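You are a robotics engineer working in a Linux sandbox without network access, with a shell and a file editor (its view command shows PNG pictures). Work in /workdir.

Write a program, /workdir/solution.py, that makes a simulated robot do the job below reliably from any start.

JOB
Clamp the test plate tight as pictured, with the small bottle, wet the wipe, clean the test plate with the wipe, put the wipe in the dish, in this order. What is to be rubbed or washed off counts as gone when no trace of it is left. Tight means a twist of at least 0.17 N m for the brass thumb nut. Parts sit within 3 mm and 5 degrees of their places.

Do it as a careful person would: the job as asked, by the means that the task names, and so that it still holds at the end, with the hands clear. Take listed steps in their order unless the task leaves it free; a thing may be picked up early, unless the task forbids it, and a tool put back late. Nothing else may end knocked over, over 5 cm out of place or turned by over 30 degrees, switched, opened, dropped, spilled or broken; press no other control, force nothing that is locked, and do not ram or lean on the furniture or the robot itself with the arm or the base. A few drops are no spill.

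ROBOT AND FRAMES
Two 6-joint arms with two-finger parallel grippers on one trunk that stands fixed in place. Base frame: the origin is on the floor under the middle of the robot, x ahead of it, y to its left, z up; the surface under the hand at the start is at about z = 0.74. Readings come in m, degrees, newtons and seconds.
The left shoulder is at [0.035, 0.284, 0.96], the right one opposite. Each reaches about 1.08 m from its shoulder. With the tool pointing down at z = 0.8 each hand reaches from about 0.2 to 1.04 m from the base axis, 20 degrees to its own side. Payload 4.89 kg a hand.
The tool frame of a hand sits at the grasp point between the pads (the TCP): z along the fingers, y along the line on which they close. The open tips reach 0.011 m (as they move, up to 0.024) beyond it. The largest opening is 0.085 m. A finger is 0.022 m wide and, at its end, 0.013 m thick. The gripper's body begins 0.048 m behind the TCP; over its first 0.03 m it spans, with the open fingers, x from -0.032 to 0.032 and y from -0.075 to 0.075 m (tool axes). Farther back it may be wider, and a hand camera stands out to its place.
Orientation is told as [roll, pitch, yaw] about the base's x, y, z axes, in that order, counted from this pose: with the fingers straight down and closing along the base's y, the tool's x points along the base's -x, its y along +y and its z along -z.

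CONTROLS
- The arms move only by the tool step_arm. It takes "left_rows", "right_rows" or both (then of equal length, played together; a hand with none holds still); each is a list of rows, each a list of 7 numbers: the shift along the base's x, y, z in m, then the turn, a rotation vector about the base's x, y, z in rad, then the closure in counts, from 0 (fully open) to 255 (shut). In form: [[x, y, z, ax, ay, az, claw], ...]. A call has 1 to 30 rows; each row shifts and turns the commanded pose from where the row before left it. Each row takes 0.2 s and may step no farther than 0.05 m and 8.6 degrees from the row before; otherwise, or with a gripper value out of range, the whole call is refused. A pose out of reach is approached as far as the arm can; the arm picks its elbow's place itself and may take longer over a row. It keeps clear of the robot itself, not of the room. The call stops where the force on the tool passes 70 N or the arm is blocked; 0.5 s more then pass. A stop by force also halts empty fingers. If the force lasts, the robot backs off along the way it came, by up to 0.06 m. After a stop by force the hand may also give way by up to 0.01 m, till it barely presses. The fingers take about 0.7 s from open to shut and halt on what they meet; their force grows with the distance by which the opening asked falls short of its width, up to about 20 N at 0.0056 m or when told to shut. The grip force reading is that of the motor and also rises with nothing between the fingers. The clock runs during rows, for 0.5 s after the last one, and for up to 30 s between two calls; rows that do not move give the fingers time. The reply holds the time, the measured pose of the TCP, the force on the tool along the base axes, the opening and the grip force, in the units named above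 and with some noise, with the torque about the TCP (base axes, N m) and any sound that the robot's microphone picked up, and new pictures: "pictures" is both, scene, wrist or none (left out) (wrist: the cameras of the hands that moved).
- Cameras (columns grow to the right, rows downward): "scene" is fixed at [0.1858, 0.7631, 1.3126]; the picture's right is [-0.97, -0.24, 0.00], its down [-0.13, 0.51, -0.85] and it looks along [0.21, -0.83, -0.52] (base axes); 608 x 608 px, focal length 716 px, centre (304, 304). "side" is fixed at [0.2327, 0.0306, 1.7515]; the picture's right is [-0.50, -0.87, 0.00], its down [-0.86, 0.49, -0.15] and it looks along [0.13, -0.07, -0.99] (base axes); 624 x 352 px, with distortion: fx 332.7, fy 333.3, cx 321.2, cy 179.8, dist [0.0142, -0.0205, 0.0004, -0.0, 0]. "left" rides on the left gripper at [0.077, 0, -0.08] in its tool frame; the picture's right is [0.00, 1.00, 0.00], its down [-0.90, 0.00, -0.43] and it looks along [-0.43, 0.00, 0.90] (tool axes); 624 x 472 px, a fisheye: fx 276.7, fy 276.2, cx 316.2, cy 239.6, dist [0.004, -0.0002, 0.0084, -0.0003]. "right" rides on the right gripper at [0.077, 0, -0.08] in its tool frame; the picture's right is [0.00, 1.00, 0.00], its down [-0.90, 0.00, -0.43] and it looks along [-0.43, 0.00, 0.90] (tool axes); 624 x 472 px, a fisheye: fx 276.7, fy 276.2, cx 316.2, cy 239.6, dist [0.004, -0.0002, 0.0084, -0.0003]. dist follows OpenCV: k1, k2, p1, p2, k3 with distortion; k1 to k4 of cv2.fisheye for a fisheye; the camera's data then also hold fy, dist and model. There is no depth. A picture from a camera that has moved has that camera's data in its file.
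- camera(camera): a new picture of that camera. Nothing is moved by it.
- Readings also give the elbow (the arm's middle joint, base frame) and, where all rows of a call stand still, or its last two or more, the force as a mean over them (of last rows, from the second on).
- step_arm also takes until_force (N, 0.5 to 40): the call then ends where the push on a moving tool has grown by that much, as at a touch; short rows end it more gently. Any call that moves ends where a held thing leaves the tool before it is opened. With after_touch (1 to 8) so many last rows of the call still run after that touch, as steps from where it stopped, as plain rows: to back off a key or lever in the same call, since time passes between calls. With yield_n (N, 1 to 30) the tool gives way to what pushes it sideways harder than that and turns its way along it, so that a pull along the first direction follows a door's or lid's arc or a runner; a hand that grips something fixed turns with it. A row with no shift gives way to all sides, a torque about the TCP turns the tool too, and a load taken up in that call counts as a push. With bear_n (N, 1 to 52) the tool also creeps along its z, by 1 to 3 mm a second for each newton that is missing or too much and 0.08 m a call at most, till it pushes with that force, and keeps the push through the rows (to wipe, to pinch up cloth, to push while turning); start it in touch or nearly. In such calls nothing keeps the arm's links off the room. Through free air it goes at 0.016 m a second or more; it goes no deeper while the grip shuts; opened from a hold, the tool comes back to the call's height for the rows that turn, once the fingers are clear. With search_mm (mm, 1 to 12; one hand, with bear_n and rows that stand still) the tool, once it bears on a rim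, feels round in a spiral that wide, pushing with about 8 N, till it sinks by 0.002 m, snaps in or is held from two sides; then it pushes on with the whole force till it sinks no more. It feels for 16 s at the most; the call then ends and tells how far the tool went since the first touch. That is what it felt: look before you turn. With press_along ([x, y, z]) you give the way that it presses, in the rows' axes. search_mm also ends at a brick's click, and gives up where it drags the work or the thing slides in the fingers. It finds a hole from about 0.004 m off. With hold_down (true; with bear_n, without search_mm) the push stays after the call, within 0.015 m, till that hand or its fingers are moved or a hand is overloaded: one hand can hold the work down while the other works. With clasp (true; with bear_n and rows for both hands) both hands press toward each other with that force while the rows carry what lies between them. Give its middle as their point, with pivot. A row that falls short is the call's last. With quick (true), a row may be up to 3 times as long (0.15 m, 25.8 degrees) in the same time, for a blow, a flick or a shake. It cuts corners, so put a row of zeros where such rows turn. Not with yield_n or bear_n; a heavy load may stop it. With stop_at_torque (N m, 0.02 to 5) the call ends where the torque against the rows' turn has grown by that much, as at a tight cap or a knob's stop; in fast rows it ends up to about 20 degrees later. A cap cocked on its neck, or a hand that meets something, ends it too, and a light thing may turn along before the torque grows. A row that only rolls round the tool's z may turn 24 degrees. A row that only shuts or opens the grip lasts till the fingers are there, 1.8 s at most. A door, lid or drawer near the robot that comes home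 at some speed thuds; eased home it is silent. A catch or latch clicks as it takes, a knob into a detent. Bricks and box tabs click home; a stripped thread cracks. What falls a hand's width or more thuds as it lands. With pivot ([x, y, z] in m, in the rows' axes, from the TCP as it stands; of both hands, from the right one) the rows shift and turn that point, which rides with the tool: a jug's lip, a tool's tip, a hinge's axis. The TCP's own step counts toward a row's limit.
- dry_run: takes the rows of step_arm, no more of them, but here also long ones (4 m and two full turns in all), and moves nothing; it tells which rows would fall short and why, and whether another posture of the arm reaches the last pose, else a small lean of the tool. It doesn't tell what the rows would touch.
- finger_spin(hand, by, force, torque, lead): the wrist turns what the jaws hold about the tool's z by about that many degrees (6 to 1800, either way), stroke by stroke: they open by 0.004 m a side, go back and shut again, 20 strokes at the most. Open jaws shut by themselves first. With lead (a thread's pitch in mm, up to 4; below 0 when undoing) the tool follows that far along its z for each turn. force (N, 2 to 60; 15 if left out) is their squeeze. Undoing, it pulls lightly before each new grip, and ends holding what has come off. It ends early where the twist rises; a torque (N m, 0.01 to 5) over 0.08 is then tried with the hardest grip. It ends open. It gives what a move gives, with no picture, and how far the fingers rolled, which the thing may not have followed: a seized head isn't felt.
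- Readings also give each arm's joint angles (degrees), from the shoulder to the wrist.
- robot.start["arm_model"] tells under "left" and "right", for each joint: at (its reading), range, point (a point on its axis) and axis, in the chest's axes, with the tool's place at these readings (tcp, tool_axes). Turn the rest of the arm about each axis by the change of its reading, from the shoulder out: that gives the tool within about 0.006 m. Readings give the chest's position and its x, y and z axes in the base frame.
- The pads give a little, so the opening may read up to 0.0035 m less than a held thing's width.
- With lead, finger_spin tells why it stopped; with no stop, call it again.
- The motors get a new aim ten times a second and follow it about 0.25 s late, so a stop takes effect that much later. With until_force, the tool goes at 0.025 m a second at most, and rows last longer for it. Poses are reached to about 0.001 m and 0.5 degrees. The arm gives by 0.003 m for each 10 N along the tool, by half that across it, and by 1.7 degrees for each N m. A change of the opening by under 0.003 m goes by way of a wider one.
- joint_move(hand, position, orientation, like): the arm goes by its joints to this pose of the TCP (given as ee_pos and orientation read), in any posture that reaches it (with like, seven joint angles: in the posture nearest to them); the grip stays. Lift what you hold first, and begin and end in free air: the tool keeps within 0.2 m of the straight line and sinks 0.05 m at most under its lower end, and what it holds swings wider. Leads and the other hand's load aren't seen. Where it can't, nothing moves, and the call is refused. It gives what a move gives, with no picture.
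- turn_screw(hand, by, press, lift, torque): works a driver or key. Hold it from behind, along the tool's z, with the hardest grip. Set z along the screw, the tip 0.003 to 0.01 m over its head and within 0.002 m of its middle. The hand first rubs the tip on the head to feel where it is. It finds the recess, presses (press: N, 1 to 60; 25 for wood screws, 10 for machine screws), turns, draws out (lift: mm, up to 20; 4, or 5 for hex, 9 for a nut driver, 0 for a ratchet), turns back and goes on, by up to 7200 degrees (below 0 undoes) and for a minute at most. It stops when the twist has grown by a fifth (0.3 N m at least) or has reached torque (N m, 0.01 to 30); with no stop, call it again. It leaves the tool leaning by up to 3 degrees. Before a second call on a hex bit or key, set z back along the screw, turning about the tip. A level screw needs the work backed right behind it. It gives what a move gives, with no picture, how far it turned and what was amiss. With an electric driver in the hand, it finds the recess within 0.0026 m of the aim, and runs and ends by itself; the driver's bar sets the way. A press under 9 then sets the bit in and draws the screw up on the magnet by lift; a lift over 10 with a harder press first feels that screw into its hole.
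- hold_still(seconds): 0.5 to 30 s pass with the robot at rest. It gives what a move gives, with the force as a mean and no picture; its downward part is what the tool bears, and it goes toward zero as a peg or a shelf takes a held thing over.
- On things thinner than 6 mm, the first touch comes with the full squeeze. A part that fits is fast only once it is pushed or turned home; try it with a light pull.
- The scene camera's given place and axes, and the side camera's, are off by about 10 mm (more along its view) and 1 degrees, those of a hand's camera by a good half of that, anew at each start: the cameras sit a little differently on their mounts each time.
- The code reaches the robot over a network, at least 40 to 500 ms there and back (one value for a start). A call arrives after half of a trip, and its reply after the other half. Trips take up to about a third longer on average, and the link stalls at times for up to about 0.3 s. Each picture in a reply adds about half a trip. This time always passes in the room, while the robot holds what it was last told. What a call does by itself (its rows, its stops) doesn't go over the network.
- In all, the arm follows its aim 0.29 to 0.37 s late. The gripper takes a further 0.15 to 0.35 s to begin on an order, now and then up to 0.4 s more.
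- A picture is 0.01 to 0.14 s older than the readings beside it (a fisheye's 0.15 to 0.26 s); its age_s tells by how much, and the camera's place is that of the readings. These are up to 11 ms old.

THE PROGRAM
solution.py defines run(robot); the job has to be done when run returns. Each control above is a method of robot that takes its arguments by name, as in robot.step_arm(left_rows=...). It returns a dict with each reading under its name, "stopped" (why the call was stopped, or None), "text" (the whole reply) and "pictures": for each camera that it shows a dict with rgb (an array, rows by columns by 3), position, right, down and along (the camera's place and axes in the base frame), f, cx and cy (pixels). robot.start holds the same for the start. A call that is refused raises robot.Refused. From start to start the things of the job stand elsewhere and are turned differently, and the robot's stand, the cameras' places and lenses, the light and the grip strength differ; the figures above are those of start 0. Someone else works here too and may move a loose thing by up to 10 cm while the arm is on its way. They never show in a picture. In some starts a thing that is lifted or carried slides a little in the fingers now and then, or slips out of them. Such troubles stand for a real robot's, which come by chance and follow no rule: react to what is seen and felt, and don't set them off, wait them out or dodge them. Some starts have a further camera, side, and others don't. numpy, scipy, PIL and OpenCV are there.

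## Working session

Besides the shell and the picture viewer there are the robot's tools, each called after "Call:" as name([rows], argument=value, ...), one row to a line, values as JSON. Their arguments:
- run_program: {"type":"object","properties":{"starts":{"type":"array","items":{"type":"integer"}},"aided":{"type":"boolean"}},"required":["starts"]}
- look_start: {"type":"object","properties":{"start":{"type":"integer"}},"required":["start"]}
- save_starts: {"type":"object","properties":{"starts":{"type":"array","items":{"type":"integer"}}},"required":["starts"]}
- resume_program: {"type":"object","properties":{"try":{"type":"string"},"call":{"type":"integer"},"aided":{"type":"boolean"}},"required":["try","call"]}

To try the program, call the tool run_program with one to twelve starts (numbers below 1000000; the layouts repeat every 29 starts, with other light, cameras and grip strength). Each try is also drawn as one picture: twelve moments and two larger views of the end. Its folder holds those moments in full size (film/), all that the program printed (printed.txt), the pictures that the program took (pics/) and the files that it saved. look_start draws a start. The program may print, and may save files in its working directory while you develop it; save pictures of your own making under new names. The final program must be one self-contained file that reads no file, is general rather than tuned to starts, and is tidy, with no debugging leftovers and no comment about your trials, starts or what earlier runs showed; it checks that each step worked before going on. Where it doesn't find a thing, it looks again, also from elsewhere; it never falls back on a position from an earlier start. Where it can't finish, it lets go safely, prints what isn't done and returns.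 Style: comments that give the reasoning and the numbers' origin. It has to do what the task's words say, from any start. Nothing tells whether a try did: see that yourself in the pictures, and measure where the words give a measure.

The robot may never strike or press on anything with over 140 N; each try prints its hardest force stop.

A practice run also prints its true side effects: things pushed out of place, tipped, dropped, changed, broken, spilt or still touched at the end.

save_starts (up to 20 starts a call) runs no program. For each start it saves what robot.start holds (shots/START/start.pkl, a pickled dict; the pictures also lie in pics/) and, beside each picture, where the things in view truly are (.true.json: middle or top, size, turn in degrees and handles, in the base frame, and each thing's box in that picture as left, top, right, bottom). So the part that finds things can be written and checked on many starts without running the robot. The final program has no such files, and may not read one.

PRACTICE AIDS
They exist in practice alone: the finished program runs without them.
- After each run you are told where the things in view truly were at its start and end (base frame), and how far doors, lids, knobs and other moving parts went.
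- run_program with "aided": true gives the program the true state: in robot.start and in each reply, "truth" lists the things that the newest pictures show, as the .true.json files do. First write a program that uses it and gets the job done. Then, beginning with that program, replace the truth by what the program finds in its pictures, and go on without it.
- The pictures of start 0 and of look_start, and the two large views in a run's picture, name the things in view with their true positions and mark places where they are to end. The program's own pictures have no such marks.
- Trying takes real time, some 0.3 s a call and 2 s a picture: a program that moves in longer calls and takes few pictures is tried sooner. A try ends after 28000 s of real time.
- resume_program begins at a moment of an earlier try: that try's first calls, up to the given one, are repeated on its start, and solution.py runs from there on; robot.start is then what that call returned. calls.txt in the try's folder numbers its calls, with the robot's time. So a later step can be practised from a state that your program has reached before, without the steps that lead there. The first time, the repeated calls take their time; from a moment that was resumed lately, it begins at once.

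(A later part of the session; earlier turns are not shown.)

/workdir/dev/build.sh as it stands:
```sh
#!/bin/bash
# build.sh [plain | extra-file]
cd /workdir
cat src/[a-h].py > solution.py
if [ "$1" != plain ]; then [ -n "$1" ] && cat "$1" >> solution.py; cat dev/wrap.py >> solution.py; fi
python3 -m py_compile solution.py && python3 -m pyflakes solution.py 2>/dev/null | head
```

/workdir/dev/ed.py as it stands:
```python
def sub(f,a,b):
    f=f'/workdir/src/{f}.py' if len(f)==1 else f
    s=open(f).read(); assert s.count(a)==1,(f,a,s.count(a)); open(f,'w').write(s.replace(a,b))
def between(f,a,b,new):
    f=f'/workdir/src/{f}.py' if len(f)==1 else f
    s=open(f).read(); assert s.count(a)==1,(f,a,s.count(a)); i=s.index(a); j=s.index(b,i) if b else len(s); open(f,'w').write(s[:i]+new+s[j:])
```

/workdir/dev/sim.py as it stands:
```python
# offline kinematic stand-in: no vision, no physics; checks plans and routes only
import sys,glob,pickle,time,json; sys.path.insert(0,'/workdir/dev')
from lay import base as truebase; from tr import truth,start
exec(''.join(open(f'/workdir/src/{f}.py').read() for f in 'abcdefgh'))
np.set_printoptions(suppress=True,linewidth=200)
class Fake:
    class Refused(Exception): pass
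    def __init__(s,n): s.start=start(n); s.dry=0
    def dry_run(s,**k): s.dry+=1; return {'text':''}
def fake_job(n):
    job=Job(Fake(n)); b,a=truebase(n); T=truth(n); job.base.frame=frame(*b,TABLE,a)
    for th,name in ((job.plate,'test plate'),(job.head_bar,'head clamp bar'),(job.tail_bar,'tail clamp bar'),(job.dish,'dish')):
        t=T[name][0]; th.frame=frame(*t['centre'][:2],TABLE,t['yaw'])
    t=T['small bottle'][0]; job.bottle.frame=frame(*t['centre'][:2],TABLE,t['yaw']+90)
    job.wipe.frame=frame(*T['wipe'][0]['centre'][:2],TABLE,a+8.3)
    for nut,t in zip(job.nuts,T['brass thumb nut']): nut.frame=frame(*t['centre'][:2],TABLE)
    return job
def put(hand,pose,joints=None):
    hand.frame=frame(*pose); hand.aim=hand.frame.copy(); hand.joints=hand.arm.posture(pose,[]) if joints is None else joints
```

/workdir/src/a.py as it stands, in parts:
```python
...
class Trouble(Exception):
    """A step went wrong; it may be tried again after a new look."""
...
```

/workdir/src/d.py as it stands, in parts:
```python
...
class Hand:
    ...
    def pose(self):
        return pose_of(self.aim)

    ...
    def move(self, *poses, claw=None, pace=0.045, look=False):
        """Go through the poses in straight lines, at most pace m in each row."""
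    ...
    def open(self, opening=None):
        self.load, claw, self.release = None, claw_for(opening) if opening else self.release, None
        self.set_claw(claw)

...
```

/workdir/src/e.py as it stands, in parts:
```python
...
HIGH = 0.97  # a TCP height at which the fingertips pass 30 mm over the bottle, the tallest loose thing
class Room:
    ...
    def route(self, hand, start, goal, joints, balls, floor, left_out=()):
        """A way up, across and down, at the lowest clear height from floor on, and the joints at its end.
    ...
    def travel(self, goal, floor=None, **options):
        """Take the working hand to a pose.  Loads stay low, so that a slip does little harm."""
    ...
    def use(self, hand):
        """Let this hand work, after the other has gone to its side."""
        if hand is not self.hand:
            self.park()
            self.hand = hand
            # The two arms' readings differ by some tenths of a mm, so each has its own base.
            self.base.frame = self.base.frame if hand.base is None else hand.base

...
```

```bash
cat /tmp/bash_jobs.1000/578ebd7c31cb/stdout; cd /workdir; ls -d runs/0[3-5]*_start* | sed 's/runs\///' | tr '\n' ' '; for d in runs/0[3-5]*_start*; do [ -f $d/printed.txt ] && grep -q "Done\.$" $d/printed.txt && echo $(( ${d##*start} % 29 )); done | sort -n | uniq | tr '\n' ' '
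```

```text
2
1 plate:r1 head:r1 nutL:r2 nutR:r9 tail:r2 wet:r9 clean:r3 stow:r2 back:r0 park:r0 rows 1082 shift [0. 0.]
       shifted bottle [90.  0.  0.]
0 plate:r13 head:r1 nutL:r2 nutR:r2 tail:r1 wet:r11 clean:l3 stow:l3 back:l0 park:l0 rows 2266 shift [24. 19.]
2 plate:r1 head:r1 nutL:r7 nutR:r3 tail:r2 wet:r10 clean:l4 stow:l3 back:l0 park:l0 rows 1059 shift [0. 0.]
       shifted bottle [ 17. -58.   0.]
3 plate:r1 head:r2 nutL:r3 nutR:r3 tail:r1 wet:r11 clean:l4 stow:l3 back:l0 park:l0 rows 1089 shift [0. 0.]
4 plate:r1 head:r2 nutL:r9 nutR:r1 tail:r2 wet:r17 clean:l7 stow:l4 back:l0 park:l0 rows 1094 shift [0. 0.]
       close to tall 0.001 travel
       shifted bottle [ 35. -49.   0.]
5 plate:r14 head:r6 nutL:r4 nutR:r12 tail:r3 wet:r14 clean:r4 stow:r3 back:r0 park:r0 rows 3001 shift [0. 0.]
       shifted bottle [29. -8.  0.]
6 plate:r3 head:r3 nutL:r2 nutR:l3 tail:l1 wet:l15 clean:l4 stow:l3 back:l0 park:l0 rows 951 shift [0. 0.]
7 plate:r2 head:r1 nutL:r1 nutR:r8 tail:r2 wet:r9 clean:r4 stow:r4 back:r0 park:r0 rows 1067 shift [29. -8.]
       shifted bottle [185. -75.   0.]
8 plate:r2 head:r2 nutL:r3 nutR:r3 tail:r2 wet:r12 clean:l4 stow:l3 back:l0 park:l0 rows 909 shift [15.  0.]
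9 plate:r2 head:r2 nutL:r3 nutR:r2 tail:r2 wet:r16 clean:l4 stow:l3 back:l0 park:l0 rows 915 shift [0. 0.]
10 plate:r2 head:r3 nutL:r2 nutR:r2 tail:r2 wet:r13 clean:r5 stow:r3 back:r0 park:r0 rows 927 shift [0. 0.]
12 plate:r2 head:r2 nutL:r2 nutR:r11 tail:r3 wet:r15 clean:r4 stow:r4 back:r0 park:r0 rows 1094 shift [0. 0.]
       close to tall -0.004 pick
       shifted bottle [ 58. -17.   0.]
11 plate:r40 head:r2 nutL:r2 nutR:r2 tail:r1 wet:r15 clean:l5 stow:l4 back:l0 park:l0 rows 5071 shift [0. 0.]
13 plate:r2 head:r2 nutL:r2 nutR:r2 tail:r2 wet:r16 clean:r5 stow:r4 back:r0 park:r0 rows 889 shift [0. 0.]
14 plate:l2 head:l2 nutL:l3 nutR:l4 tail:l2 wet:l13 clean:l5 stow:l4 back:l0 park:l0 rows 1017 shift [-13.   7.]
15 plate:r19 head:r2 nutL:r2 nutR:r3 tail:r2 wet:r13 clean:l4 stow:l3 back:l0 park:l0 rows 2633 shift [0. 0.]
16 plate:r2 head:l2 nutL:l3 nutR:l15 tail:l3 wet:l12 clean:l4 stow:l5 back:l0 park:l0 rows 1108 shift [0. 0.]
       shifted bottle [ 52. -73.   0.]
17 plate:r7 head:r2 nutL:r2 nutR:r3 tail:r2 wet:r20 clean:l6 stow:l3 back:l0 park:l0 rows 1654 shift [0. 0.]
18 plate:r1 head:r2 nutL:r3 nutR:r2 tail:r2 wet:r17 clean:r5 stow:r3 back:r0 park:r0 rows 930 shift [0. 0.]
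19 plate:r2 head:r2 nutL:r3 nutR:l4 tail:l2 wet:l17 clean:l5 stow:l4 back:l0 park:l0 rows 985 shift [15.  0.]
20 plate:r2 head:l2 nutL:l3 nutR:l3 tail:l2 wet:l14 clean:l5 stow:l5 back:l0 park:l0 rows 1081 shift [0. 0.]
21 plate:l2 head:l2 nutL:l3 nutR:l2 tail:l2 wet:l16 clean:l5 stow:l3 back:l0 park:l0 rows 1029 shift [0. 0.]
22 plate:r2 head:r3 nutL:r2 nutR:r2 tail:r2 wet:r17 clean:r5 stow:r4 back:r0 park:r0 rows 993 shift [30.  0.]
23 plate:r3 head:r2 nutL:r3 nutR:r2 tail:r1 wet:r13 clean:l4 stow:l3 back:l0 park:l0 rows 906 shift [15.  0.]
24 plate:r2 head:r2 nutL:r12 nutR:r2 tail:r1 wet:r11 clean:l5 stow:l4 back:l0 park:l0 rows 1088 shift [0. 0.]
       shifted bottle [  8. 120.   0.]
25 plate:r2 head:r3 nutL:r1 nutR:r15 tail:r3 wet:r17 clean:r6 stow:r4 back:r0 park:r0 rows 1140 shift [30.  0.]
       shifted bottle [94. 74.  0.]
26 plate:r2 head:r3 nutL:r2 nutR:r3 tail:r2 wet:r16 clean:r6 stow:r4 back:r0 park:r0 rows 1054 shift [15.  0.]
27 plate:r2 head:l3 nutL:l4 nutR:r3 tail:l2 wet:l12 clean:l4 stow:l6 back:l0 park:l0 rows 1174 shift [0. 0.]
28 plate:l2 head:l2 nutL:l3 nutR:r15 tail:r2 wet:r13 clean:r5 stow:r4 back:r0 park:r0 rows 1048 shift [0. 0.]
       shifted bottle [-29.  -6.   0.]
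030_start0 030_start1 030_start11 030_start14 030_start15 030_start16 030_start20 030_start21 030_start25 030_start27 030_start5 030_start7 031_start1 031_start3 032_start1 032_start14 032_start27 032_start3 033_start1 033_start14 033_start3 034_start0 034_start1 034_start8 035_start1 036_start1 037_start1 038_start1 039_start0 039_start10 039_start13 039_start3 039_start8 040_start0 040_start1 040_start3 040_start8 041_start0 041_start1 041_start13 041_start14 041_start2 041_start8 042_start13 043_start13 044_start13 045_start13 046_start13 047_start13 047_start16 047_start2 047_start26 047_start5 047_start7 048_start16 049_start16 050_start0 050_start13 050_start14 050_start16 050_start4 050_start7 051_start13 051_start16 052_start16 052_start7 053_start36 053_start38 053_start40 053_start41 053_start44 053_start45 053_start46 053_start50 053_start51 053_start53 053_start54 053_start57 055_start54 0 2 3 4 5 7 9 11 12 13 14 15 16 21 22 24 26 28 
```

```bash
cd /workdir; (python3 dev/kin_all.py 12 -v | grep -v squeeze | grep -B3 -A3 "close to" | head -30) & (python3 dev/kin_all.py 4 -v | grep -v squeeze | grep -B3 -A3 "close to" | head -30 > /tmp/k4); wait; echo; cat /tmp/k4; grep -h "plan nut\|side" runs/053_start41/dbg.txt
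```

```text
     DBG line up [0. 0.] 0.00
     DBG thread plate try 0 touched True sunk 20.4 at [ 0.  54.   0.6] yaw 0.00 F 0
     DBG plan silver bar right pick [  0.656   0.158   0.77  -91.     -0.   ] put [ 0.456  0.001  0.786 90.    -0.   ] open 0.028
       close to tall -0.004 pick
       close to tall -0.000 pick
       close to tall 0.001 pick
       close to tall 0.002 pick
     DBG line up [0. 0.] 0.00
     DBG thread silver bar try 0 touched True sunk 12.0 at [0.  0.  8.4] yaw 0.00 F 0
     DBG press height 1.0 F 0

     DBG plan plate right pick [ 0.392  0.257  0.768 -1.    -0.   ] put [  0.477  -0.069   0.784 -90.     -0.   ] open 0.013
     DBG line up [0. 0.] 0.00
     DBG thread plate try 0 touched True sunk 20.4 at [-0.  54.   0.6] yaw 0.00 F 0
       close to tall 0.001 travel
     DBG plan silver bar right pick [ 0.514  0.263  0.77  98.    -0.   ] put [  0.456  -0.064   0.786 -90.     -0.   ] open 0.034
     DBG line up [0. 0.] 0.00
     DBG thread silver bar try 0 touched True sunk 12.0 at [0.  0.  8.4] yaw 0.00 F 0
     DBG press height 1.0 F 0
       close to tall -0.001 travel
     DBG plan bottle right [  0.558  -0.11    0.868  75.    -60.   ] [  0.611  -0.092   0.828  75.    -60.   ]
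     DBG grasp 122 0.0487 15.0
       shifted bottle [ 35. -49.   0.]
[82 p31 189s] DBG plan nut left pick [  0.496   0.185   0.77  179.934  -0.   ] put [ 0.456  0.06   0.806 -0.066 -0.   ] open 0.037
[124 p41 421s] DBG plan nut left pick [  0.485  -0.163   0.77  -90.066  -0.   ] put [  0.456  -0.06    0.806 -15.066  -0.   ] open 0.037
```

```bash
cd /workdir; python3 - <<'E'
exec(open('/workdir/dev/ed.py').read())
between('e','    def travel(self, goal','    def use(self','''    def travel(self, goal, floor=None, claw=None, **options):
        """Take the working hand to a pose.  Loads stay low, so that a slip does little harm."""
        hand = self.hand
        if floor is None:
            floor = 0 if hand.load or np.hypot(*(goal - hand.pose)[:2]) < 0.03 else HIGH
        widens = claw is not None and claw < hand.claw
        balls = np.r_[hand.balls(), hand.balls(0.085)] if widens else hand.balls()
        way, _ = self.route(hand, hand.pose, goal, hand.joints, balls, floor, [hand.load])
        if way is None:
            raise Trouble(f"the {hand.side} hand has no clear way")
        if widens and hand.pose[2] < way[0][2]:
            hand.move(way[0])  # the fingers spread only where there is room for it
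        hand.move(*way, claw=claw, **options)

''')
E
grep -n "floor" src/*.py | head -20; dev/build.sh; python3 dev/kin_all.py 4 | cut -c1-200
```

```text
src/e.py:60:    def route(self, hand, start, goal, joints, balls, floor, left_out=()):
src/e.py:61:        """A way up, across and down, at the lowest clear height from floor on, and the joints at its end.
src/e.py:66:        for lowest, via, turn in itertools.product(dict.fromkeys((floor, HIGH + 0.1, 0)), (False, True),
src/e.py:80:    def travel(self, goal, floor=None, claw=None, **options):
src/e.py:83:        if floor is None:
src/e.py:84:            floor = 0 if hand.load or np.hypot(*(goal - hand.pose)[:2]) < 0.03 else HIGH
src/e.py:87:        way, _ = self.route(hand, hand.pose, goal, hand.joints, balls, floor, [hand.load])
src/e.py:194:                # The floor beside the table is dark too, but it has no such edges.
4 plate:r2 head:r2 nutL:r12 nutR:r2 tail:r4 wet:r14 clean:l4 stow:l3 back:l0 park:l0 rows 1094 shift [0. 0.]
       shifted bottle [ 35. -49.   0.]
     DBG plan wipe left pick [   0.352   -0.26     0.752 -171.7     -0.   ] put [   0.352   -0.26     0.97  -171.7      0.   ] open 0.085
     DBG plan wipe left pick [ 0.397  0.049  0.776 10.    -0.   ] put [ 0.397  0.049  0.97  10.     0.   ] open 0.060
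```

```bash
cd /workdir; python3 - <<'E'
exec(open('/workdir/dev/ed.py').read())
sub('e','def travel(self, goal, floor=None, claw=None, **options):','def travel(self, goal, claw=None, **options):')
sub('e','''        if floor is None:
            floor = 0 if hand.load''','''        floor = 0 if hand.load''')
E
dev/build.sh
```

```text
(no output)
```

Call:
run_program(starts=[83,75,59,64,66,68,76,77,78,81,85,86], aided=true)

```text
start 83: the program ran to its end; ended at 976 s after 301 calls; force stops 0; side effects: none; picture: runs/057_start83/film.png
truly, at the start (base frame, m): test plate middle [0.358, 0.343, 0.749], turned 95.0 degrees; head clamp bar middle [0.481, 0.343, 0.746], turned -93.0 degrees; tail clamp bar middle [0.538, 0.349, 0.747], turned 92.0 degrees; brass thumb nut middle [0.636, 0.22, 0.747], turned -7.0 degrees; brass thumb nut middle [0.6, -0.009, 0.747], turned 21.0 degrees; small bottle middle [0.527, 0.004, 0.813], turned 113.0 degrees; wipe middle [0.352, -0.16, 0.743]; waste top [0.574, -0.148, 0.744], turned -3.0 degrees; small bottle flip lid middle [0.499, -0.008, 0.902], turned to 130.0 degrees (shut 0.0, open 140.0); small bottle cap middle [0.527, 0.004, 0.88], turned 113.0 degrees; keeper cap middle [0.452, 0.69, 0.874], turned -90.0 degrees; leaflet middle [0.788, 0.038, 0.873], turned -89.0 degrees; scrap tray middle [0.452, 0.555, 0.757], turned -90.0 degrees; dish middle [0.574, -0.148, 0.751], turned -3.0 degrees; gum pipe middle [0.452, 0.795, 0.853], turned -90.0 degrees; steel roller middle [0.452, 0.795, 0.819], turned -90.0 degrees
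truly, at the end (base frame, m): test plate middle [0.403, 0.05, 0.765], turned -90.0 degrees; head clamp bar middle [0.456, 0.05, 0.763], turned -90.0 degrees; tail clamp bar middle [0.339, 0.05, 0.764], turned 90.0 degrees; brass thumb nut middle [0.456, -0.01, 0.777], turned 124.0 degrees; brass thumb nut middle [0.456, 0.11, 0.777], turned -119.0 degrees; small bottle middle [0.558, 0.003, 0.813], turned 114.0 degrees; wipe middle [0.57, -0.148, 0.746]; waste top [0.574, -0.148, 0.744], turned -3.0 degrees; keeper cap middle [0.452, 0.69, 0.874], turned -90.0 degrees; gum pipe middle [0.452, 0.795, 0.853], turned -90.0 degrees; scrap tray middle [0.452, 0.555, 0.757], turned -90.0 degrees; steel roller middle [0.452, 0.795, 0.819], turned -90.0 degrees; new blue roller middle [0.452, 0.795, 0.786], turned -90.0 degrees; keeper cap middle [0.452, 0.9, 0.874], turned -90.0 degrees
truly, parts that move: small bottle flip lid turns from 0 (shut) to 140 (open) degrees: 130 at the start, 130 to 130.1 on the way, 130.1 at the end
[69 153s] Trouble: the silver bar is not where it was
[78 172s] Trouble: stopped in row 5 (left hand): the held thing left the tool; the commanded pose is now the measured one
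[301 976s] Done.

start 75: the program ran to its end; ended at 992 s after 286 calls; force stops 0; side effects: none; picture: runs/057_start75/film.png
truly, at the start (base frame, m): test plate middle [0.31, 0.203, 0.749], turned 4.0 degrees; head clamp bar middle [0.475, 0.261, 0.746], turned -81.0 degrees; tail clamp bar middle [0.526, 0.307, 0.747], turned -90.0 degrees; brass thumb nut middle [0.386, -0.164, 0.747], turned 104.0 degrees; brass thumb nut middle [0.573, 0.187, 0.747], turned 105.0 degrees; small bottle middle [0.533, -0.222, 0.813], turned 52.0 degrees; wipe middle [0.302, -0.21, 0.743]; waste top [0.531, -0.083, 0.744], turned -88.0 degrees; small bottle flip lid middle [0.508, -0.203, 0.902], turned to 130.0 degrees (shut 0.0, open 140.0); small bottle cap middle [0.533, -0.222, 0.88], turned 52.0 degrees; dish middle [0.531, -0.083, 0.751], turned -88.0 degrees; scrap tray middle [0.402, 0.505, 0.757], turned -90.0 degrees; leaflet middle [0.734, 0.064, 0.873], turned -94.0 degrees; keeper cap middle [0.402, 0.64, 0.874], turned -90.0 degrees
truly, at the end (base frame, m): test plate middle [0.353, -0.001, 0.765], turned -90.0 degrees; head clamp bar middle [0.406, -0.001, 0.763], turned -90.0 degrees; tail clamp bar middle [0.289, 0.0, 0.764], turned -90.0 degrees; brass thumb nut middle [0.406, -0.06, 0.777], turned 11.0 degrees; brass thumb nut middle [0.406, 0.06, 0.777], turned 85.0 degrees; small bottle middle [0.536, -0.222, 0.813], turned 53.0 degrees; wipe middle [0.53, -0.082, 0.746]; waste top [0.531, -0.083, 0.744], turned -88.0 degrees; keeper cap middle [0.402, 0.64, 0.874], turned -90.0 degrees; gum pipe middle [0.402, 0.745, 0.853], turned -90.0 degrees; steel roller middle [0.402, 0.745, 0.819], turned -90.0 degrees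; scrap tray middle [0.402, 0.505, 0.757], turned -90.0 degrees; new blue roller middle [0.402, 0.745, 0.786], turned -90.0 degrees; small bottle flip lid middle [0.511, -0.203, 0.902], turned to 130.1 degrees (shut 0.0, open 140.0)
truly, parts that move: small bottle flip lid turns from 0 (shut) to 140 (open) degrees: 130 at the start, 130 to 130.1 on the way, 130.1 at the end
[286 992s] Done.

start 59: the program ran to its end; ended at 979 s after 296 calls; force stops 0; side effects: none; picture: runs/057_start59/film.png
truly, at the start (base frame, m): test plate middle [0.402, 0.211, 0.749], turned -93.0 degrees; head clamp bar middle [0.563, 0.244, 0.746], turned 109.0 degrees; tail clamp bar middle [0.699, 0.198, 0.747], turned -91.0 degrees; brass thumb nut middle [0.695, -0.011, 0.747], turned 131.0 degrees; brass thumb nut middle [0.471, -0.256, 0.747], turned -116.0 degrees; small bottle middle [0.545, -0.263, 0.813], turned 15.0 degrees; wipe middle [0.402, -0.26, 0.743]; waste top [0.655, -0.15, 0.744], turned -90.0 degrees; small bottle flip lid middle [0.537, -0.233, 0.902], turned to 130.0 degrees (shut 0.0, open 140.0); small bottle cap middle [0.545, -0.263, 0.88], turned 15.0 degrees; dish middle [0.655, -0.15, 0.751], turned -90.0 degrees; scrap tray middle [0.502, 0.455, 0.757], turned -90.0 degrees; leaflet middle [0.837, -0.074, 0.873], turned -88.0 degrees; keeper cap middle [0.502, 0.59, 0.874], turned -90.0 degrees
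truly, at the end (base frame, m): test plate middle [0.453, -0.05, 0.765], turned -90.0 degrees; head clamp bar middle [0.505, -0.051, 0.763], turned 90.0 degrees; tail clamp bar middle [0.389, -0.05, 0.764], turned -90.0 degrees; brass thumb nut middle [0.506, 0.01, 0.777], turned 111.0 degrees; brass thumb nut middle [0.506, -0.11, 0.777], turned -8.0 degrees; small bottle middle [0.546, -0.26, 0.813], turned 14.0 degrees; wipe middle [0.656, -0.15, 0.747]; waste top [0.655, -0.15, 0.744], turned -90.0 degrees; gum pipe middle [0.502, 0.695, 0.853], turned -90.0 degrees; steel roller middle [0.502, 0.695, 0.819], turned -90.0 degrees; keeper cap middle [0.502, 0.8, 0.874], turned -90.0 degrees; new blue roller middle [0.502, 0.695, 0.786], turned -90.0 degrees; small bottle cap middle [0.546, -0.26, 0.88], turned 14.0 degrees; scrap tray middle [0.502, 0.455, 0.757], turned -90.0 degrees; small bottle flip lid middle [0.538, -0.23, 0.902], turned to 130.1 degrees (shut 0.0, open 140.0)
truly, parts that move: small bottle flip lid turns from 0 (shut) to 140 (open) degrees: 130 at the start, 130 to 130.1 on the way, 130.1 at the end
[296 979s] Done.

start 64: the program ran to its end; ended at 1055 s after 368 calls; force stops 0; side effects: none; picture: runs/057_start64/film.png
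truly, at the start (base frame, m): test plate middle [0.42, 0.206, 0.749], turned 14.0 degrees; head clamp bar middle [0.568, 0.241, 0.746], turned -88.0 degrees; tail clamp bar middle [0.612, 0.219, 0.747], turned -92.0 degrees; brass thumb nut middle [0.686, 0.29, 0.747], turned 119.0 degrees; brass thumb nut middle [0.677, 0.07, 0.747], turned -146.0 degrees; small bottle middle [0.532, -0.277, 0.813], turned -37.0 degrees; wipe middle [0.402, -0.26, 0.743]; waste top [0.628, -0.156, 0.744], turned -93.0 degrees; small bottle flip lid middle [0.55, -0.252, 0.902], turned to 130.0 degrees (shut 0.0, open 140.0); small bottle cap middle [0.532, -0.277, 0.88], turned -37.0 degrees; keeper cap middle [0.502, 0.59, 0.874], turned -90.0 degrees; dish middle [0.628, -0.156, 0.751], turned -93.0 degrees; leaflet middle [0.819, -0.002, 0.873], turned -87.0 degrees; scrap tray middle [0.502, 0.455, 0.757], turned -90.0 degrees; gum pipe middle [0.502, 0.695, 0.853], turned -90.0 degrees; leaflet middle [0.791, 0.695, 0.873], turned -90.0 degrees
truly, at the end (base frame, m): test plate middle [0.452, -0.05, 0.765], turned -90.0 degrees; head clamp bar middle [0.506, -0.05, 0.763], turned -90.0 degrees; tail clamp bar middle [0.389, -0.05, 0.764], turned -90.0 degrees; brass thumb nut middle [0.506, -0.11, 0.777], turned -117.0 degrees; brass thumb nut middle [0.506, 0.01, 0.777], turned 11.0 degrees; small bottle middle [0.531, -0.277, 0.813], turned -37.0 degrees; wipe middle [0.63, -0.157, 0.747]; waste top [0.628, -0.156, 0.744], turned -93.0 degrees; keeper cap middle [0.502, 0.59, 0.874], turned -90.0 degrees; gum pipe middle [0.502, 0.695, 0.853], turned -90.0 degrees; steel roller middle [0.502, 0.695, 0.819], turned -90.0 degrees; keeper cap middle [0.502, 0.8, 0.874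], turned -90.0 degrees; new blue roller middle [0.502, 0.695, 0.786], turned -90.0 degrees; small bottle cap middle [0.531, -0.277, 0.88], turned -37.0 degrees; small bottle flip lid middle [0.549, -0.252, 0.902], turned to 130.1 degrees (shut 0.0, open 140.0); scrap tray middle [0.502, 0.455, 0.757], turned -90.0 degrees
truly, parts that move: small bottle flip lid turns from 0 (shut) to 140 (open) degrees: 130 at the start, 130 to 130.1 on the way, 130.1 at the end
[229 717s] Trouble: the red bar doesn't go on
[368 1055s] Done.

start 66: the program ran to its end; ended at 984 s after 311 calls; force stops 0; side effects: none; picture: runs/057_start66/film.png
truly, at the start (base frame, m): test plate middle [0.362, 0.123, 0.749], turned -93.0 degrees; head clamp bar middle [0.496, 0.166, 0.746], turned -81.0 degrees; tail clamp bar middle [0.551, 0.107, 0.747], turned -92.0 degrees; brass thumb nut middle [0.582, -0.079, 0.747], turned -151.0 degrees; brass thumb nut middle [0.603, 0.028, 0.747], turned 152.0 degrees; small bottle middle [0.438, -0.395, 0.813], turned 94.0 degrees; wipe middle [0.352, -0.36, 0.743]; waste top [0.602, -0.222, 0.744], turned -88.0 degrees; small bottle cap middle [0.438, -0.395, 0.88], turned 94.0 degrees; small bottle flip lid middle [0.407, -0.397, 0.902], turned to 130.0 degrees (shut 0.0, open 140.0); scrap tray middle [0.452, 0.355, 0.757], turned -90.0 degrees; leaflet middle [0.786, -0.054, 0.873], turned -93.0 degrees; keeper cap middle [0.452, 0.49, 0.874], turned -90.0 degrees; dish middle [0.602, -0.222, 0.751], turned -88.0 degrees; leaflet middle [0.74, 0.595, 0.873], turned -90.0 degrees
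truly, at the end (base frame, m): test plate middle [0.402, -0.15, 0.765], turned -90.0 degrees; head clamp bar middle [0.455, -0.149, 0.763], turned -90.0 degrees; tail clamp bar middle [0.339, -0.15, 0.764], turned -90.0 degrees; brass thumb nut middle [0.456, -0.09, 0.777], turned -13.0 degrees; brass thumb nut middle [0.456, -0.21, 0.777], turned -72.0 degrees; small bottle middle [0.457, -0.396, 0.813], turned 94.0 degrees; wipe middle [0.605, -0.224, 0.749]; waste top [0.602, -0.222, 0.744], turned -88.0 degrees; keeper cap middle [0.452, 0.49, 0.874], turned -90.0 degrees; small bottle flip lid middle [0.426, -0.398, 0.902], turned to 130.1 degrees (shut 0.0, open 140.0); gum pipe middle [0.452, 0.595, 0.853], turned -90.0 degrees; small bottle cap middle [0.457, -0.396, 0.88], turned 94.0 degrees; steel roller middle [0.452, 0.595, 0.819], turned -90.0 degrees; new blue roller middle [0.452, 0.595, 0.786], turned -90.0 degrees
truly, parts that move: small bottle flip lid turns from 0 (shut) to 140 (open) degrees: 130 at the start, 130 to 130.1 on the way, 130.1 at the end
[45 117s] Trouble: stopped in row 8 (left hand): the held thing left the tool; the commanded pose is now the measured one
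[311 984s] Done.

start 68: the program ran to its end; ended at 1008 s after 258 calls; force stops 0; side effects: none; picture: runs/057_start68/film.png
truly, at the start (base frame, m): test plate middle [0.423, 0.111, 0.749], turned -84.0 degrees; head clamp bar middle [0.545, 0.156, 0.746], turned -95.0 degrees; tail clamp bar middle [0.692, 0.07, 0.747], turned -91.0 degrees; brass thumb nut middle [0.506, -0.34, 0.747], turned 93.0 degrees; brass thumb nut middle [0.617, -0.045, 0.747], turned 151.0 degrees; small bottle middle [0.571, -0.402, 0.813], turned 132.0 degrees; wipe middle [0.402, -0.36, 0.743]; waste top [0.639, -0.237, 0.744], turned -96.0 degrees; small bottle flip lid middle [0.548, -0.423, 0.902], turned to 130.0 degrees (shut 0.0, open 140.0); small bottle cap middle [0.571, -0.402, 0.88], turned 132.0 degrees; dish middle [0.639, -0.237, 0.751], turned -96.0 degrees; leaflet middle [0.838, -0.194, 0.873], turned -94.0 degrees; scrap tray middle [0.502, 0.355, 0.757], turned -90.0 degrees
truly, at the end (base frame, m): test plate middle [0.453, -0.15, 0.765], turned -90.0 degrees; head clamp bar middle [0.505, -0.15, 0.763], turned -90.0 degrees; tail clamp bar middle [0.389, -0.15, 0.764], turned -90.0 degrees; brass thumb nut middle [0.506, -0.21, 0.777], turned -124.0 degrees; brass thumb nut middle [0.506, -0.09, 0.777], turned -68.0 degrees; small bottle middle [0.572, -0.403, 0.813], turned 131.0 degrees; wipe middle [0.643, -0.237, 0.747]; waste top [0.639, -0.237, 0.744], turned -96.0 degrees; keeper cap middle [0.502, 0.49, 0.874], turned -90.0 degrees; gum pipe middle [0.502, 0.595, 0.853], turned -90.0 degrees; small bottle flip lid middle [0.549, -0.423, 0.902], turned to 130.1 degrees (shut 0.0, open 140.0); steel roller middle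 [0.502, 0.595, 0.819], turned -90.0 degrees; small bottle cap middle [0.572, -0.403, 0.88], turned 131.0 degrees; new blue roller middle [0.502, 0.595, 0.786], turned -90.0 degrees
truly, parts that move: small bottle flip lid turns from 0 (shut) to 140 (open) degrees: 130 at the start, 130 to 130.1 on the way, 130.1 at the end
[39 116s] Trouble: the plate is not where it was
[258 1007s] Done.

start 76: the program ran to its end; ended at 968 s after 255 calls; force stops 0; side effects: none; picture: runs/057_start76/film.png
truly, at the start (base frame, m): test plate middle [0.444, 0.204, 0.749], turned -90.0 degrees; head clamp bar middle [0.558, 0.23, 0.746], turned 97.0 degrees; tail clamp bar middle [0.615, 0.221, 0.747], turned -90.0 degrees; brass thumb nut middle [0.666, 0.132, 0.747], turned 135.0 degrees; brass thumb nut middle [0.596, 0.068, 0.747], turned 101.0 degrees; small bottle middle [0.612, -0.235, 0.813], turned -122.0 degrees; wipe middle [0.402, -0.26, 0.743]; waste top [0.639, -0.107, 0.744], turned -85.0 degrees; small bottle cap middle [0.612, -0.235, 0.88], turned -122.0 degrees; small bottle flip lid middle [0.638, -0.252, 0.902], turned to 130.0 degrees (shut 0.0, open 140.0); dish middle [0.639, -0.107, 0.751], turned -85.0 degrees; leaflet middle [0.838, 0.048, 0.873], turned -97.0 degrees; scrap tray middle [0.502, 0.455, 0.757], turned -90.0 degrees; keeper cap middle [0.502, 0.59, 0.874], turned -90.0 degrees; leaflet middle [0.791, 0.695, 0.873], turned -90.0 degrees
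truly, at the end (base frame, m): test plate middle [0.453, -0.05, 0.765], turned -90.0 degrees; head clamp bar middle [0.506, -0.05, 0.763], turned 90.0 degrees; tail clamp bar middle [0.389, -0.05, 0.764], turned -90.0 degrees; brass thumb nut middle [0.506, -0.11, 0.777], turned -78.0 degrees; brass thumb nut middle [0.506, 0.01, 0.777], turned -131.0 degrees; small bottle middle [0.61, -0.235, 0.813], turned -122.0 degrees; wipe middle [0.641, -0.106, 0.746]; waste top [0.639, -0.107, 0.744], turned -85.0 degrees; keeper cap middle [0.502, 0.59, 0.874], turned -90.0 degrees; gum pipe middle [0.502, 0.695, 0.853], turned -90.0 degrees; steel roller middle [0.502, 0.695, 0.819], turned -90.0 degrees; keeper cap middle [0.502, 0.8, 0.874], turned -90.0 degrees; new blue roller middle [0.502, 0.695, 0.786], turned -90.0 degrees; scrap tray middle [0.502, 0.455, 0.757], turned -90.0 degrees
truly, parts that move: small bottle flip lid turns from 0 (shut) to 140 (open) degrees: 130 at the start, 130 to 130.1 on the way, 130.1 at the end
[255 968s] Done.

start 77: the program ran to its end; ended at 1065 s after 271 calls; force stops 0; side effects: none; picture: runs/057_start77/film.png
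truly, at the start (base frame, m): test plate middle [0.401, 0.243, 0.749], turned -94.0 degrees; head clamp bar middle [0.553, 0.218, 0.746], turned -95.0 degrees; tail clamp bar middle [0.677, 0.124, 0.747], turned -100.0 degrees; brass thumb nut middle [0.638, 0.329, 0.747], turned 178.0 degrees; brass thumb nut middle [0.601, 0.057, 0.747], turned 167.0 degrees; small bottle middle [0.489, -0.292, 0.813], turned -50.0 degrees; wipe middle [0.402, -0.26, 0.743]; waste top [0.63, -0.206, 0.744], turned 67.0 degrees; small bottle flip lid middle [0.513, -0.272, 0.902], turned to 130.0 degrees (shut 0.0, open 140.0); small bottle cap middle [0.489, -0.292, 0.88], turned -50.0 degrees; dish middle [0.63, -0.206, 0.751], turned 67.0 degrees; keeper cap middle [0.502, 0.59, 0.874], turned -90.0 degrees; leaflet middle [0.839, 0.007, 0.873], turned -85.0 degrees; scrap tray middle [0.502, 0.455, 0.757], turned -90.0 degrees; gum pipe middle [0.502, 0.695, 0.853], turned -90.0 degrees; steel roller middle [0.502, 0.695, 0.819], turned -90.0 degrees
truly, at the end (base frame, m): test plate middle [0.453, -0.05, 0.765], turned -90.0 degrees; head clamp bar middle [0.506, -0.05, 0.763], turned -90.0 degrees; tail clamp bar middle [0.389, -0.05, 0.764], turned -90.0 degrees; brass thumb nut middle [0.506, -0.11, 0.777], turned -58.0 degrees; brass thumb nut middle [0.506, 0.01, 0.777], turned 142.0 degrees; small bottle middle [0.5, -0.294, 0.813], turned -51.0 degrees; wipe middle [0.632, -0.203, 0.747]; waste top [0.63, -0.206, 0.744], turned 67.0 degrees; keeper cap middle [0.502, 0.59, 0.874], turned -90.0 degrees; gum pipe middle [0.502, 0.695, 0.853], turned -90.0 degrees; steel roller middle [0.502, 0.695, 0.819], turned -90.0 degrees; small bottle cap middle [0.5,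 -0.294, 0.88], turned -51.0 degrees; small bottle flip lid middle [0.524, -0.274, 0.902], turned to 130.1 degrees (shut 0.0, open 140.0); new blue roller middle [0.502, 0.695, 0.786], turned -90.0 degrees; scrap tray middle [0.502, 0.455, 0.757], turned -90.0 degrees
truly, parts that move: small bottle flip lid turns from 0 (shut) to 140 (open) degrees: 130 at the start, 130 to 130.1 on the way, 130.1 at the end
[271 1065s] Done.

start 78: the program ran to its end; ended at 899 s after 262 calls; force stops 0; side effects: none; picture: runs/057_start78/film.png
truly, at the start (base frame, m): test plate middle [0.559, 0.239, 0.749], turned 176.0 degrees; head clamp bar middle [0.765, 0.273, 0.746], turned -78.0 degrees; tail clamp bar middle [0.703, 0.211, 0.747], turned -91.0 degrees; brass thumb nut middle [0.786, 0.032, 0.747], turned 18.0 degrees; brass thumb nut middle [0.622, -0.258, 0.747], turned 174.0 degrees; small bottle middle [0.755, -0.305, 0.813], turned -121.0 degrees; wipe middle [0.502, -0.26, 0.743]; waste top [0.727, -0.144, 0.744], turned 6.0 degrees; small bottle cap middle [0.755, -0.305, 0.88], turned -121.0 degrees; small bottle flip lid middle [0.781, -0.321, 0.902], turned to 130.0 degrees (shut 0.0, open 140.0); keeper cap middle [0.602, 0.59, 0.874], turned -90.0 degrees; scrap tray middle [0.602, 0.455, 0.757], turned -90.0 degrees; dish middle [0.727, -0.144, 0.751], turned 6.0 degrees; gum pipe middle [0.602, 0.695, 0.853], turned -90.0 degrees; steel roller middle [0.602, 0.695, 0.819], turned -90.0 degrees
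truly, at the end (base frame, m): test plate middle [0.552, -0.05, 0.765], turned -90.0 degrees; head clamp bar middle [0.606, -0.051, 0.763], turned -90.0 degrees; tail clamp bar middle [0.489, -0.05, 0.764], turned -90.0 degrees; brass thumb nut middle [0.606, 0.01, 0.777], turned 161.0 degrees; brass thumb nut middle [0.606, -0.11, 0.777], turned -46.0 degrees; small bottle middle [0.755, -0.305, 0.813], turned -122.0 degrees; wipe middle [0.728, -0.144, 0.747]; waste top [0.727, -0.144, 0.744], turned 6.0 degrees; keeper cap middle [0.602, 0.59, 0.874], turned -90.0 degrees; gum pipe middle [0.602, 0.695, 0.853], turned -90.0 degrees; steel roller middle [0.602, 0.695, 0.819], turned -90.0 degrees; keeper cap middle [0.602, 0.8, 0.874], turned -90.0 degrees; new blue roller middle [0.602, 0.695, 0.786], turned -90.0 degrees
truly, parts that move: small bottle flip lid turns from 0 (shut) to 140 (open) degrees: 130 at the start, 130 to 130.1 on the way, 130.1 at the end
[262 899s] Done.

start 81: the program ran to its end; ended at 1003 s after 264 calls; force stops 0; side effects: none; picture: runs/057_start81/film.png
truly, at the start (base frame, m): test plate middle [0.332, 0.296, 0.749], turned -94.0 degrees; head clamp bar middle [0.461, 0.299, 0.746], turned -83.0 degrees; tail clamp bar middle [0.555, 0.095, 0.747], turned 85.0 degrees; brass thumb nut middle [0.541, 0.261, 0.747], turned 65.0 degrees; brass thumb nut middle [0.49, 0.077, 0.747], turned -31.0 degrees; small bottle middle [0.399, -0.24, 0.813], turned 6.0 degrees; wipe middle [0.302, -0.21, 0.743]; waste top [0.537, -0.11, 0.744], turned -90.0 degrees; small bottle flip lid middle [0.395, -0.209, 0.902], turned to 130.0 degrees (shut 0.0, open 140.0); small bottle cap middle [0.399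, -0.24, 0.88], turned 6.0 degrees; dish middle [0.537, -0.11, 0.751], turned -90.0 degrees; leaflet middle [0.739, 0.002, 0.873], turned -90.0 degrees; keeper cap middle [0.402, 0.64, 0.874], turned -90.0 degrees; scrap tray middle [0.402, 0.505, 0.757], turned -90.0 degrees
truly, at the end (base frame, m): test plate middle [0.353, 0.0, 0.765], turned -90.0 degrees; head clamp bar middle [0.405, 0.0, 0.763], turned -90.0 degrees; tail clamp bar middle [0.289, 0.0, 0.764], turned -90.0 degrees; brass thumb nut middle [0.406, -0.06, 0.777], turned -172.0 degrees; brass thumb nut middle [0.406, 0.06, 0.777], turned 125.0 degrees; small bottle middle [0.415, -0.24, 0.813], turned 6.0 degrees; wipe middle [0.535, -0.109, 0.747]; waste top [0.537, -0.11, 0.744], turned -90.0 degrees; keeper cap middle [0.402, 0.64, 0.874], turned -90.0 degrees; gum pipe middle [0.402, 0.745, 0.853], turned -90.0 degrees; steel roller middle [0.402, 0.745, 0.819], turned -90.0 degrees; scrap tray middle [0.402, 0.505, 0.757], turned -90.0 degrees; keeper cap middle [0.402, 0.85, 0.874], turned -90.0 degrees; small bottle cap middle [0.415, -0.24, 0.88], turned 6.0 degrees; new blue roller middle [0.402, 0.745, 0.786], turned -90.0 degrees; small bottle flip lid middle [0.411, -0.209, 0.902], turned to 130.1 degrees (shut 0.0, open 140.0)
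truly, parts that move: small bottle flip lid turns from 0 (shut) to 140 (open) degrees: 130 at the start, 130 to 130.1 on the way, 130.1 at the end
[264 1003s] Done.

start 85: the program ran to its end; ended at 984 s after 274 calls; force stops 0; side effects: none; picture: runs/057_start85/film.png
truly, at the start (base frame, m): test plate middle [0.623, 0.221, 0.749], turned 98.0 degrees; head clamp bar middle [0.761, 0.265, 0.746], turned -93.0 degrees; tail clamp bar middle [0.834, 0.186, 0.747], turned -101.0 degrees; brass thumb nut middle [0.8, 0.006, 0.747], turned -165.0 degrees; brass thumb nut middle [0.645, -0.324, 0.747], turned 47.0 degrees; small bottle middle [0.771, -0.318, 0.813], turned 76.0 degrees; wipe middle [0.602, -0.26, 0.743]; waste top [0.812, -0.196, 0.744], turned -100.0 degrees; small bottle flip lid middle [0.741, -0.311, 0.902], turned to 130.0 degrees (shut 0.0, open 140.0); small bottle cap middle [0.771, -0.318, 0.88], turned 76.0 degrees; scrap tray middle [0.702, 0.455, 0.757], turned -90.0 degrees; keeper cap middle [0.702, 0.59, 0.874], turned -90.0 degrees; dish middle [0.812, -0.196, 0.751], turned -100.0 degrees
truly, at the end (base frame, m): test plate middle [0.652, -0.05, 0.765], turned -90.0 degrees; head clamp bar middle [0.707, -0.051, 0.763], turned -90.0 degrees; tail clamp bar middle [0.589, -0.05, 0.764], turned -90.0 degrees; brass thumb nut middle [0.706, 0.01, 0.777], turned -2.0 degrees; brass thumb nut middle [0.706, -0.11, 0.777], turned 179.0 degrees; small bottle middle [0.773, -0.318, 0.813], turned 77.0 degrees; wipe middle [0.812, -0.195, 0.747]; waste top [0.812, -0.196, 0.744], turned -100.0 degrees; keeper cap middle [0.702, 0.59, 0.874], turned -90.0 degrees
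truly, parts that move: small bottle flip lid turns from 0 (shut) to 140 (open) degrees: 130 at the start, 130 to 130.1 on the way, 130.1 at the end
[274 984s] Done.

start 86: the program ran to its end; ended at 916 s after 278 calls; force stops 0; side effects: none; picture: runs/057_start86/film.png
truly, at the start (base frame, m): test plate middle [0.745, 0.237, 0.749], turned -133.0 degrees; head clamp bar middle [0.853, 0.171, 0.746], turned -134.0 degrees; tail clamp bar middle [0.784, 0.008, 0.747], turned -142.0 degrees; brass thumb nut middle [0.716, -0.148, 0.747], turned 45.0 degrees; brass thumb nut middle [0.865, -0.021, 0.747], turned 17.0 degrees; small bottle middle [0.466, -0.19, 0.813], turned -81.0 degrees; wipe middle [0.383, -0.115, 0.743]; waste top [0.575, -0.248, 0.744], turned -138.0 degrees; small bottle flip lid middle [0.496, -0.185, 0.902], turned to 130.0 degrees (shut 0.0, open 140.0); leaflet middle [0.899, -0.203, 0.873], turned -130.0 degrees; small bottle cap middle [0.466, -0.19, 0.88], turned -81.0 degrees; dish middle [0.575, -0.248, 0.751], turned -138.0 degrees
truly, at the end (base frame, m): test plate middle [0.568, -0.002, 0.765], turned -135.0 degrees; head clamp bar middle [0.606, -0.04, 0.763], turned -135.0 degrees; tail clamp bar middle [0.523, 0.043, 0.764], turned -135.0 degrees; brass thumb nut middle [0.648, 0.003, 0.777], turned 22.0 degrees; brass thumb nut middle [0.563, -0.082, 0.777], turned -77.0 degrees; small bottle middle [0.467, -0.188, 0.813], turned -80.0 degrees; wipe middle [0.578, -0.245, 0.746]; waste top [0.575, -0.248, 0.744], turned -138.0 degrees
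truly, parts that move: small bottle flip lid turns from 0 (shut) to 140 (open) degrees: 130 at the start, 130 to 130.1 on the way, 130.1 at the end
[278 916s] Done.
```

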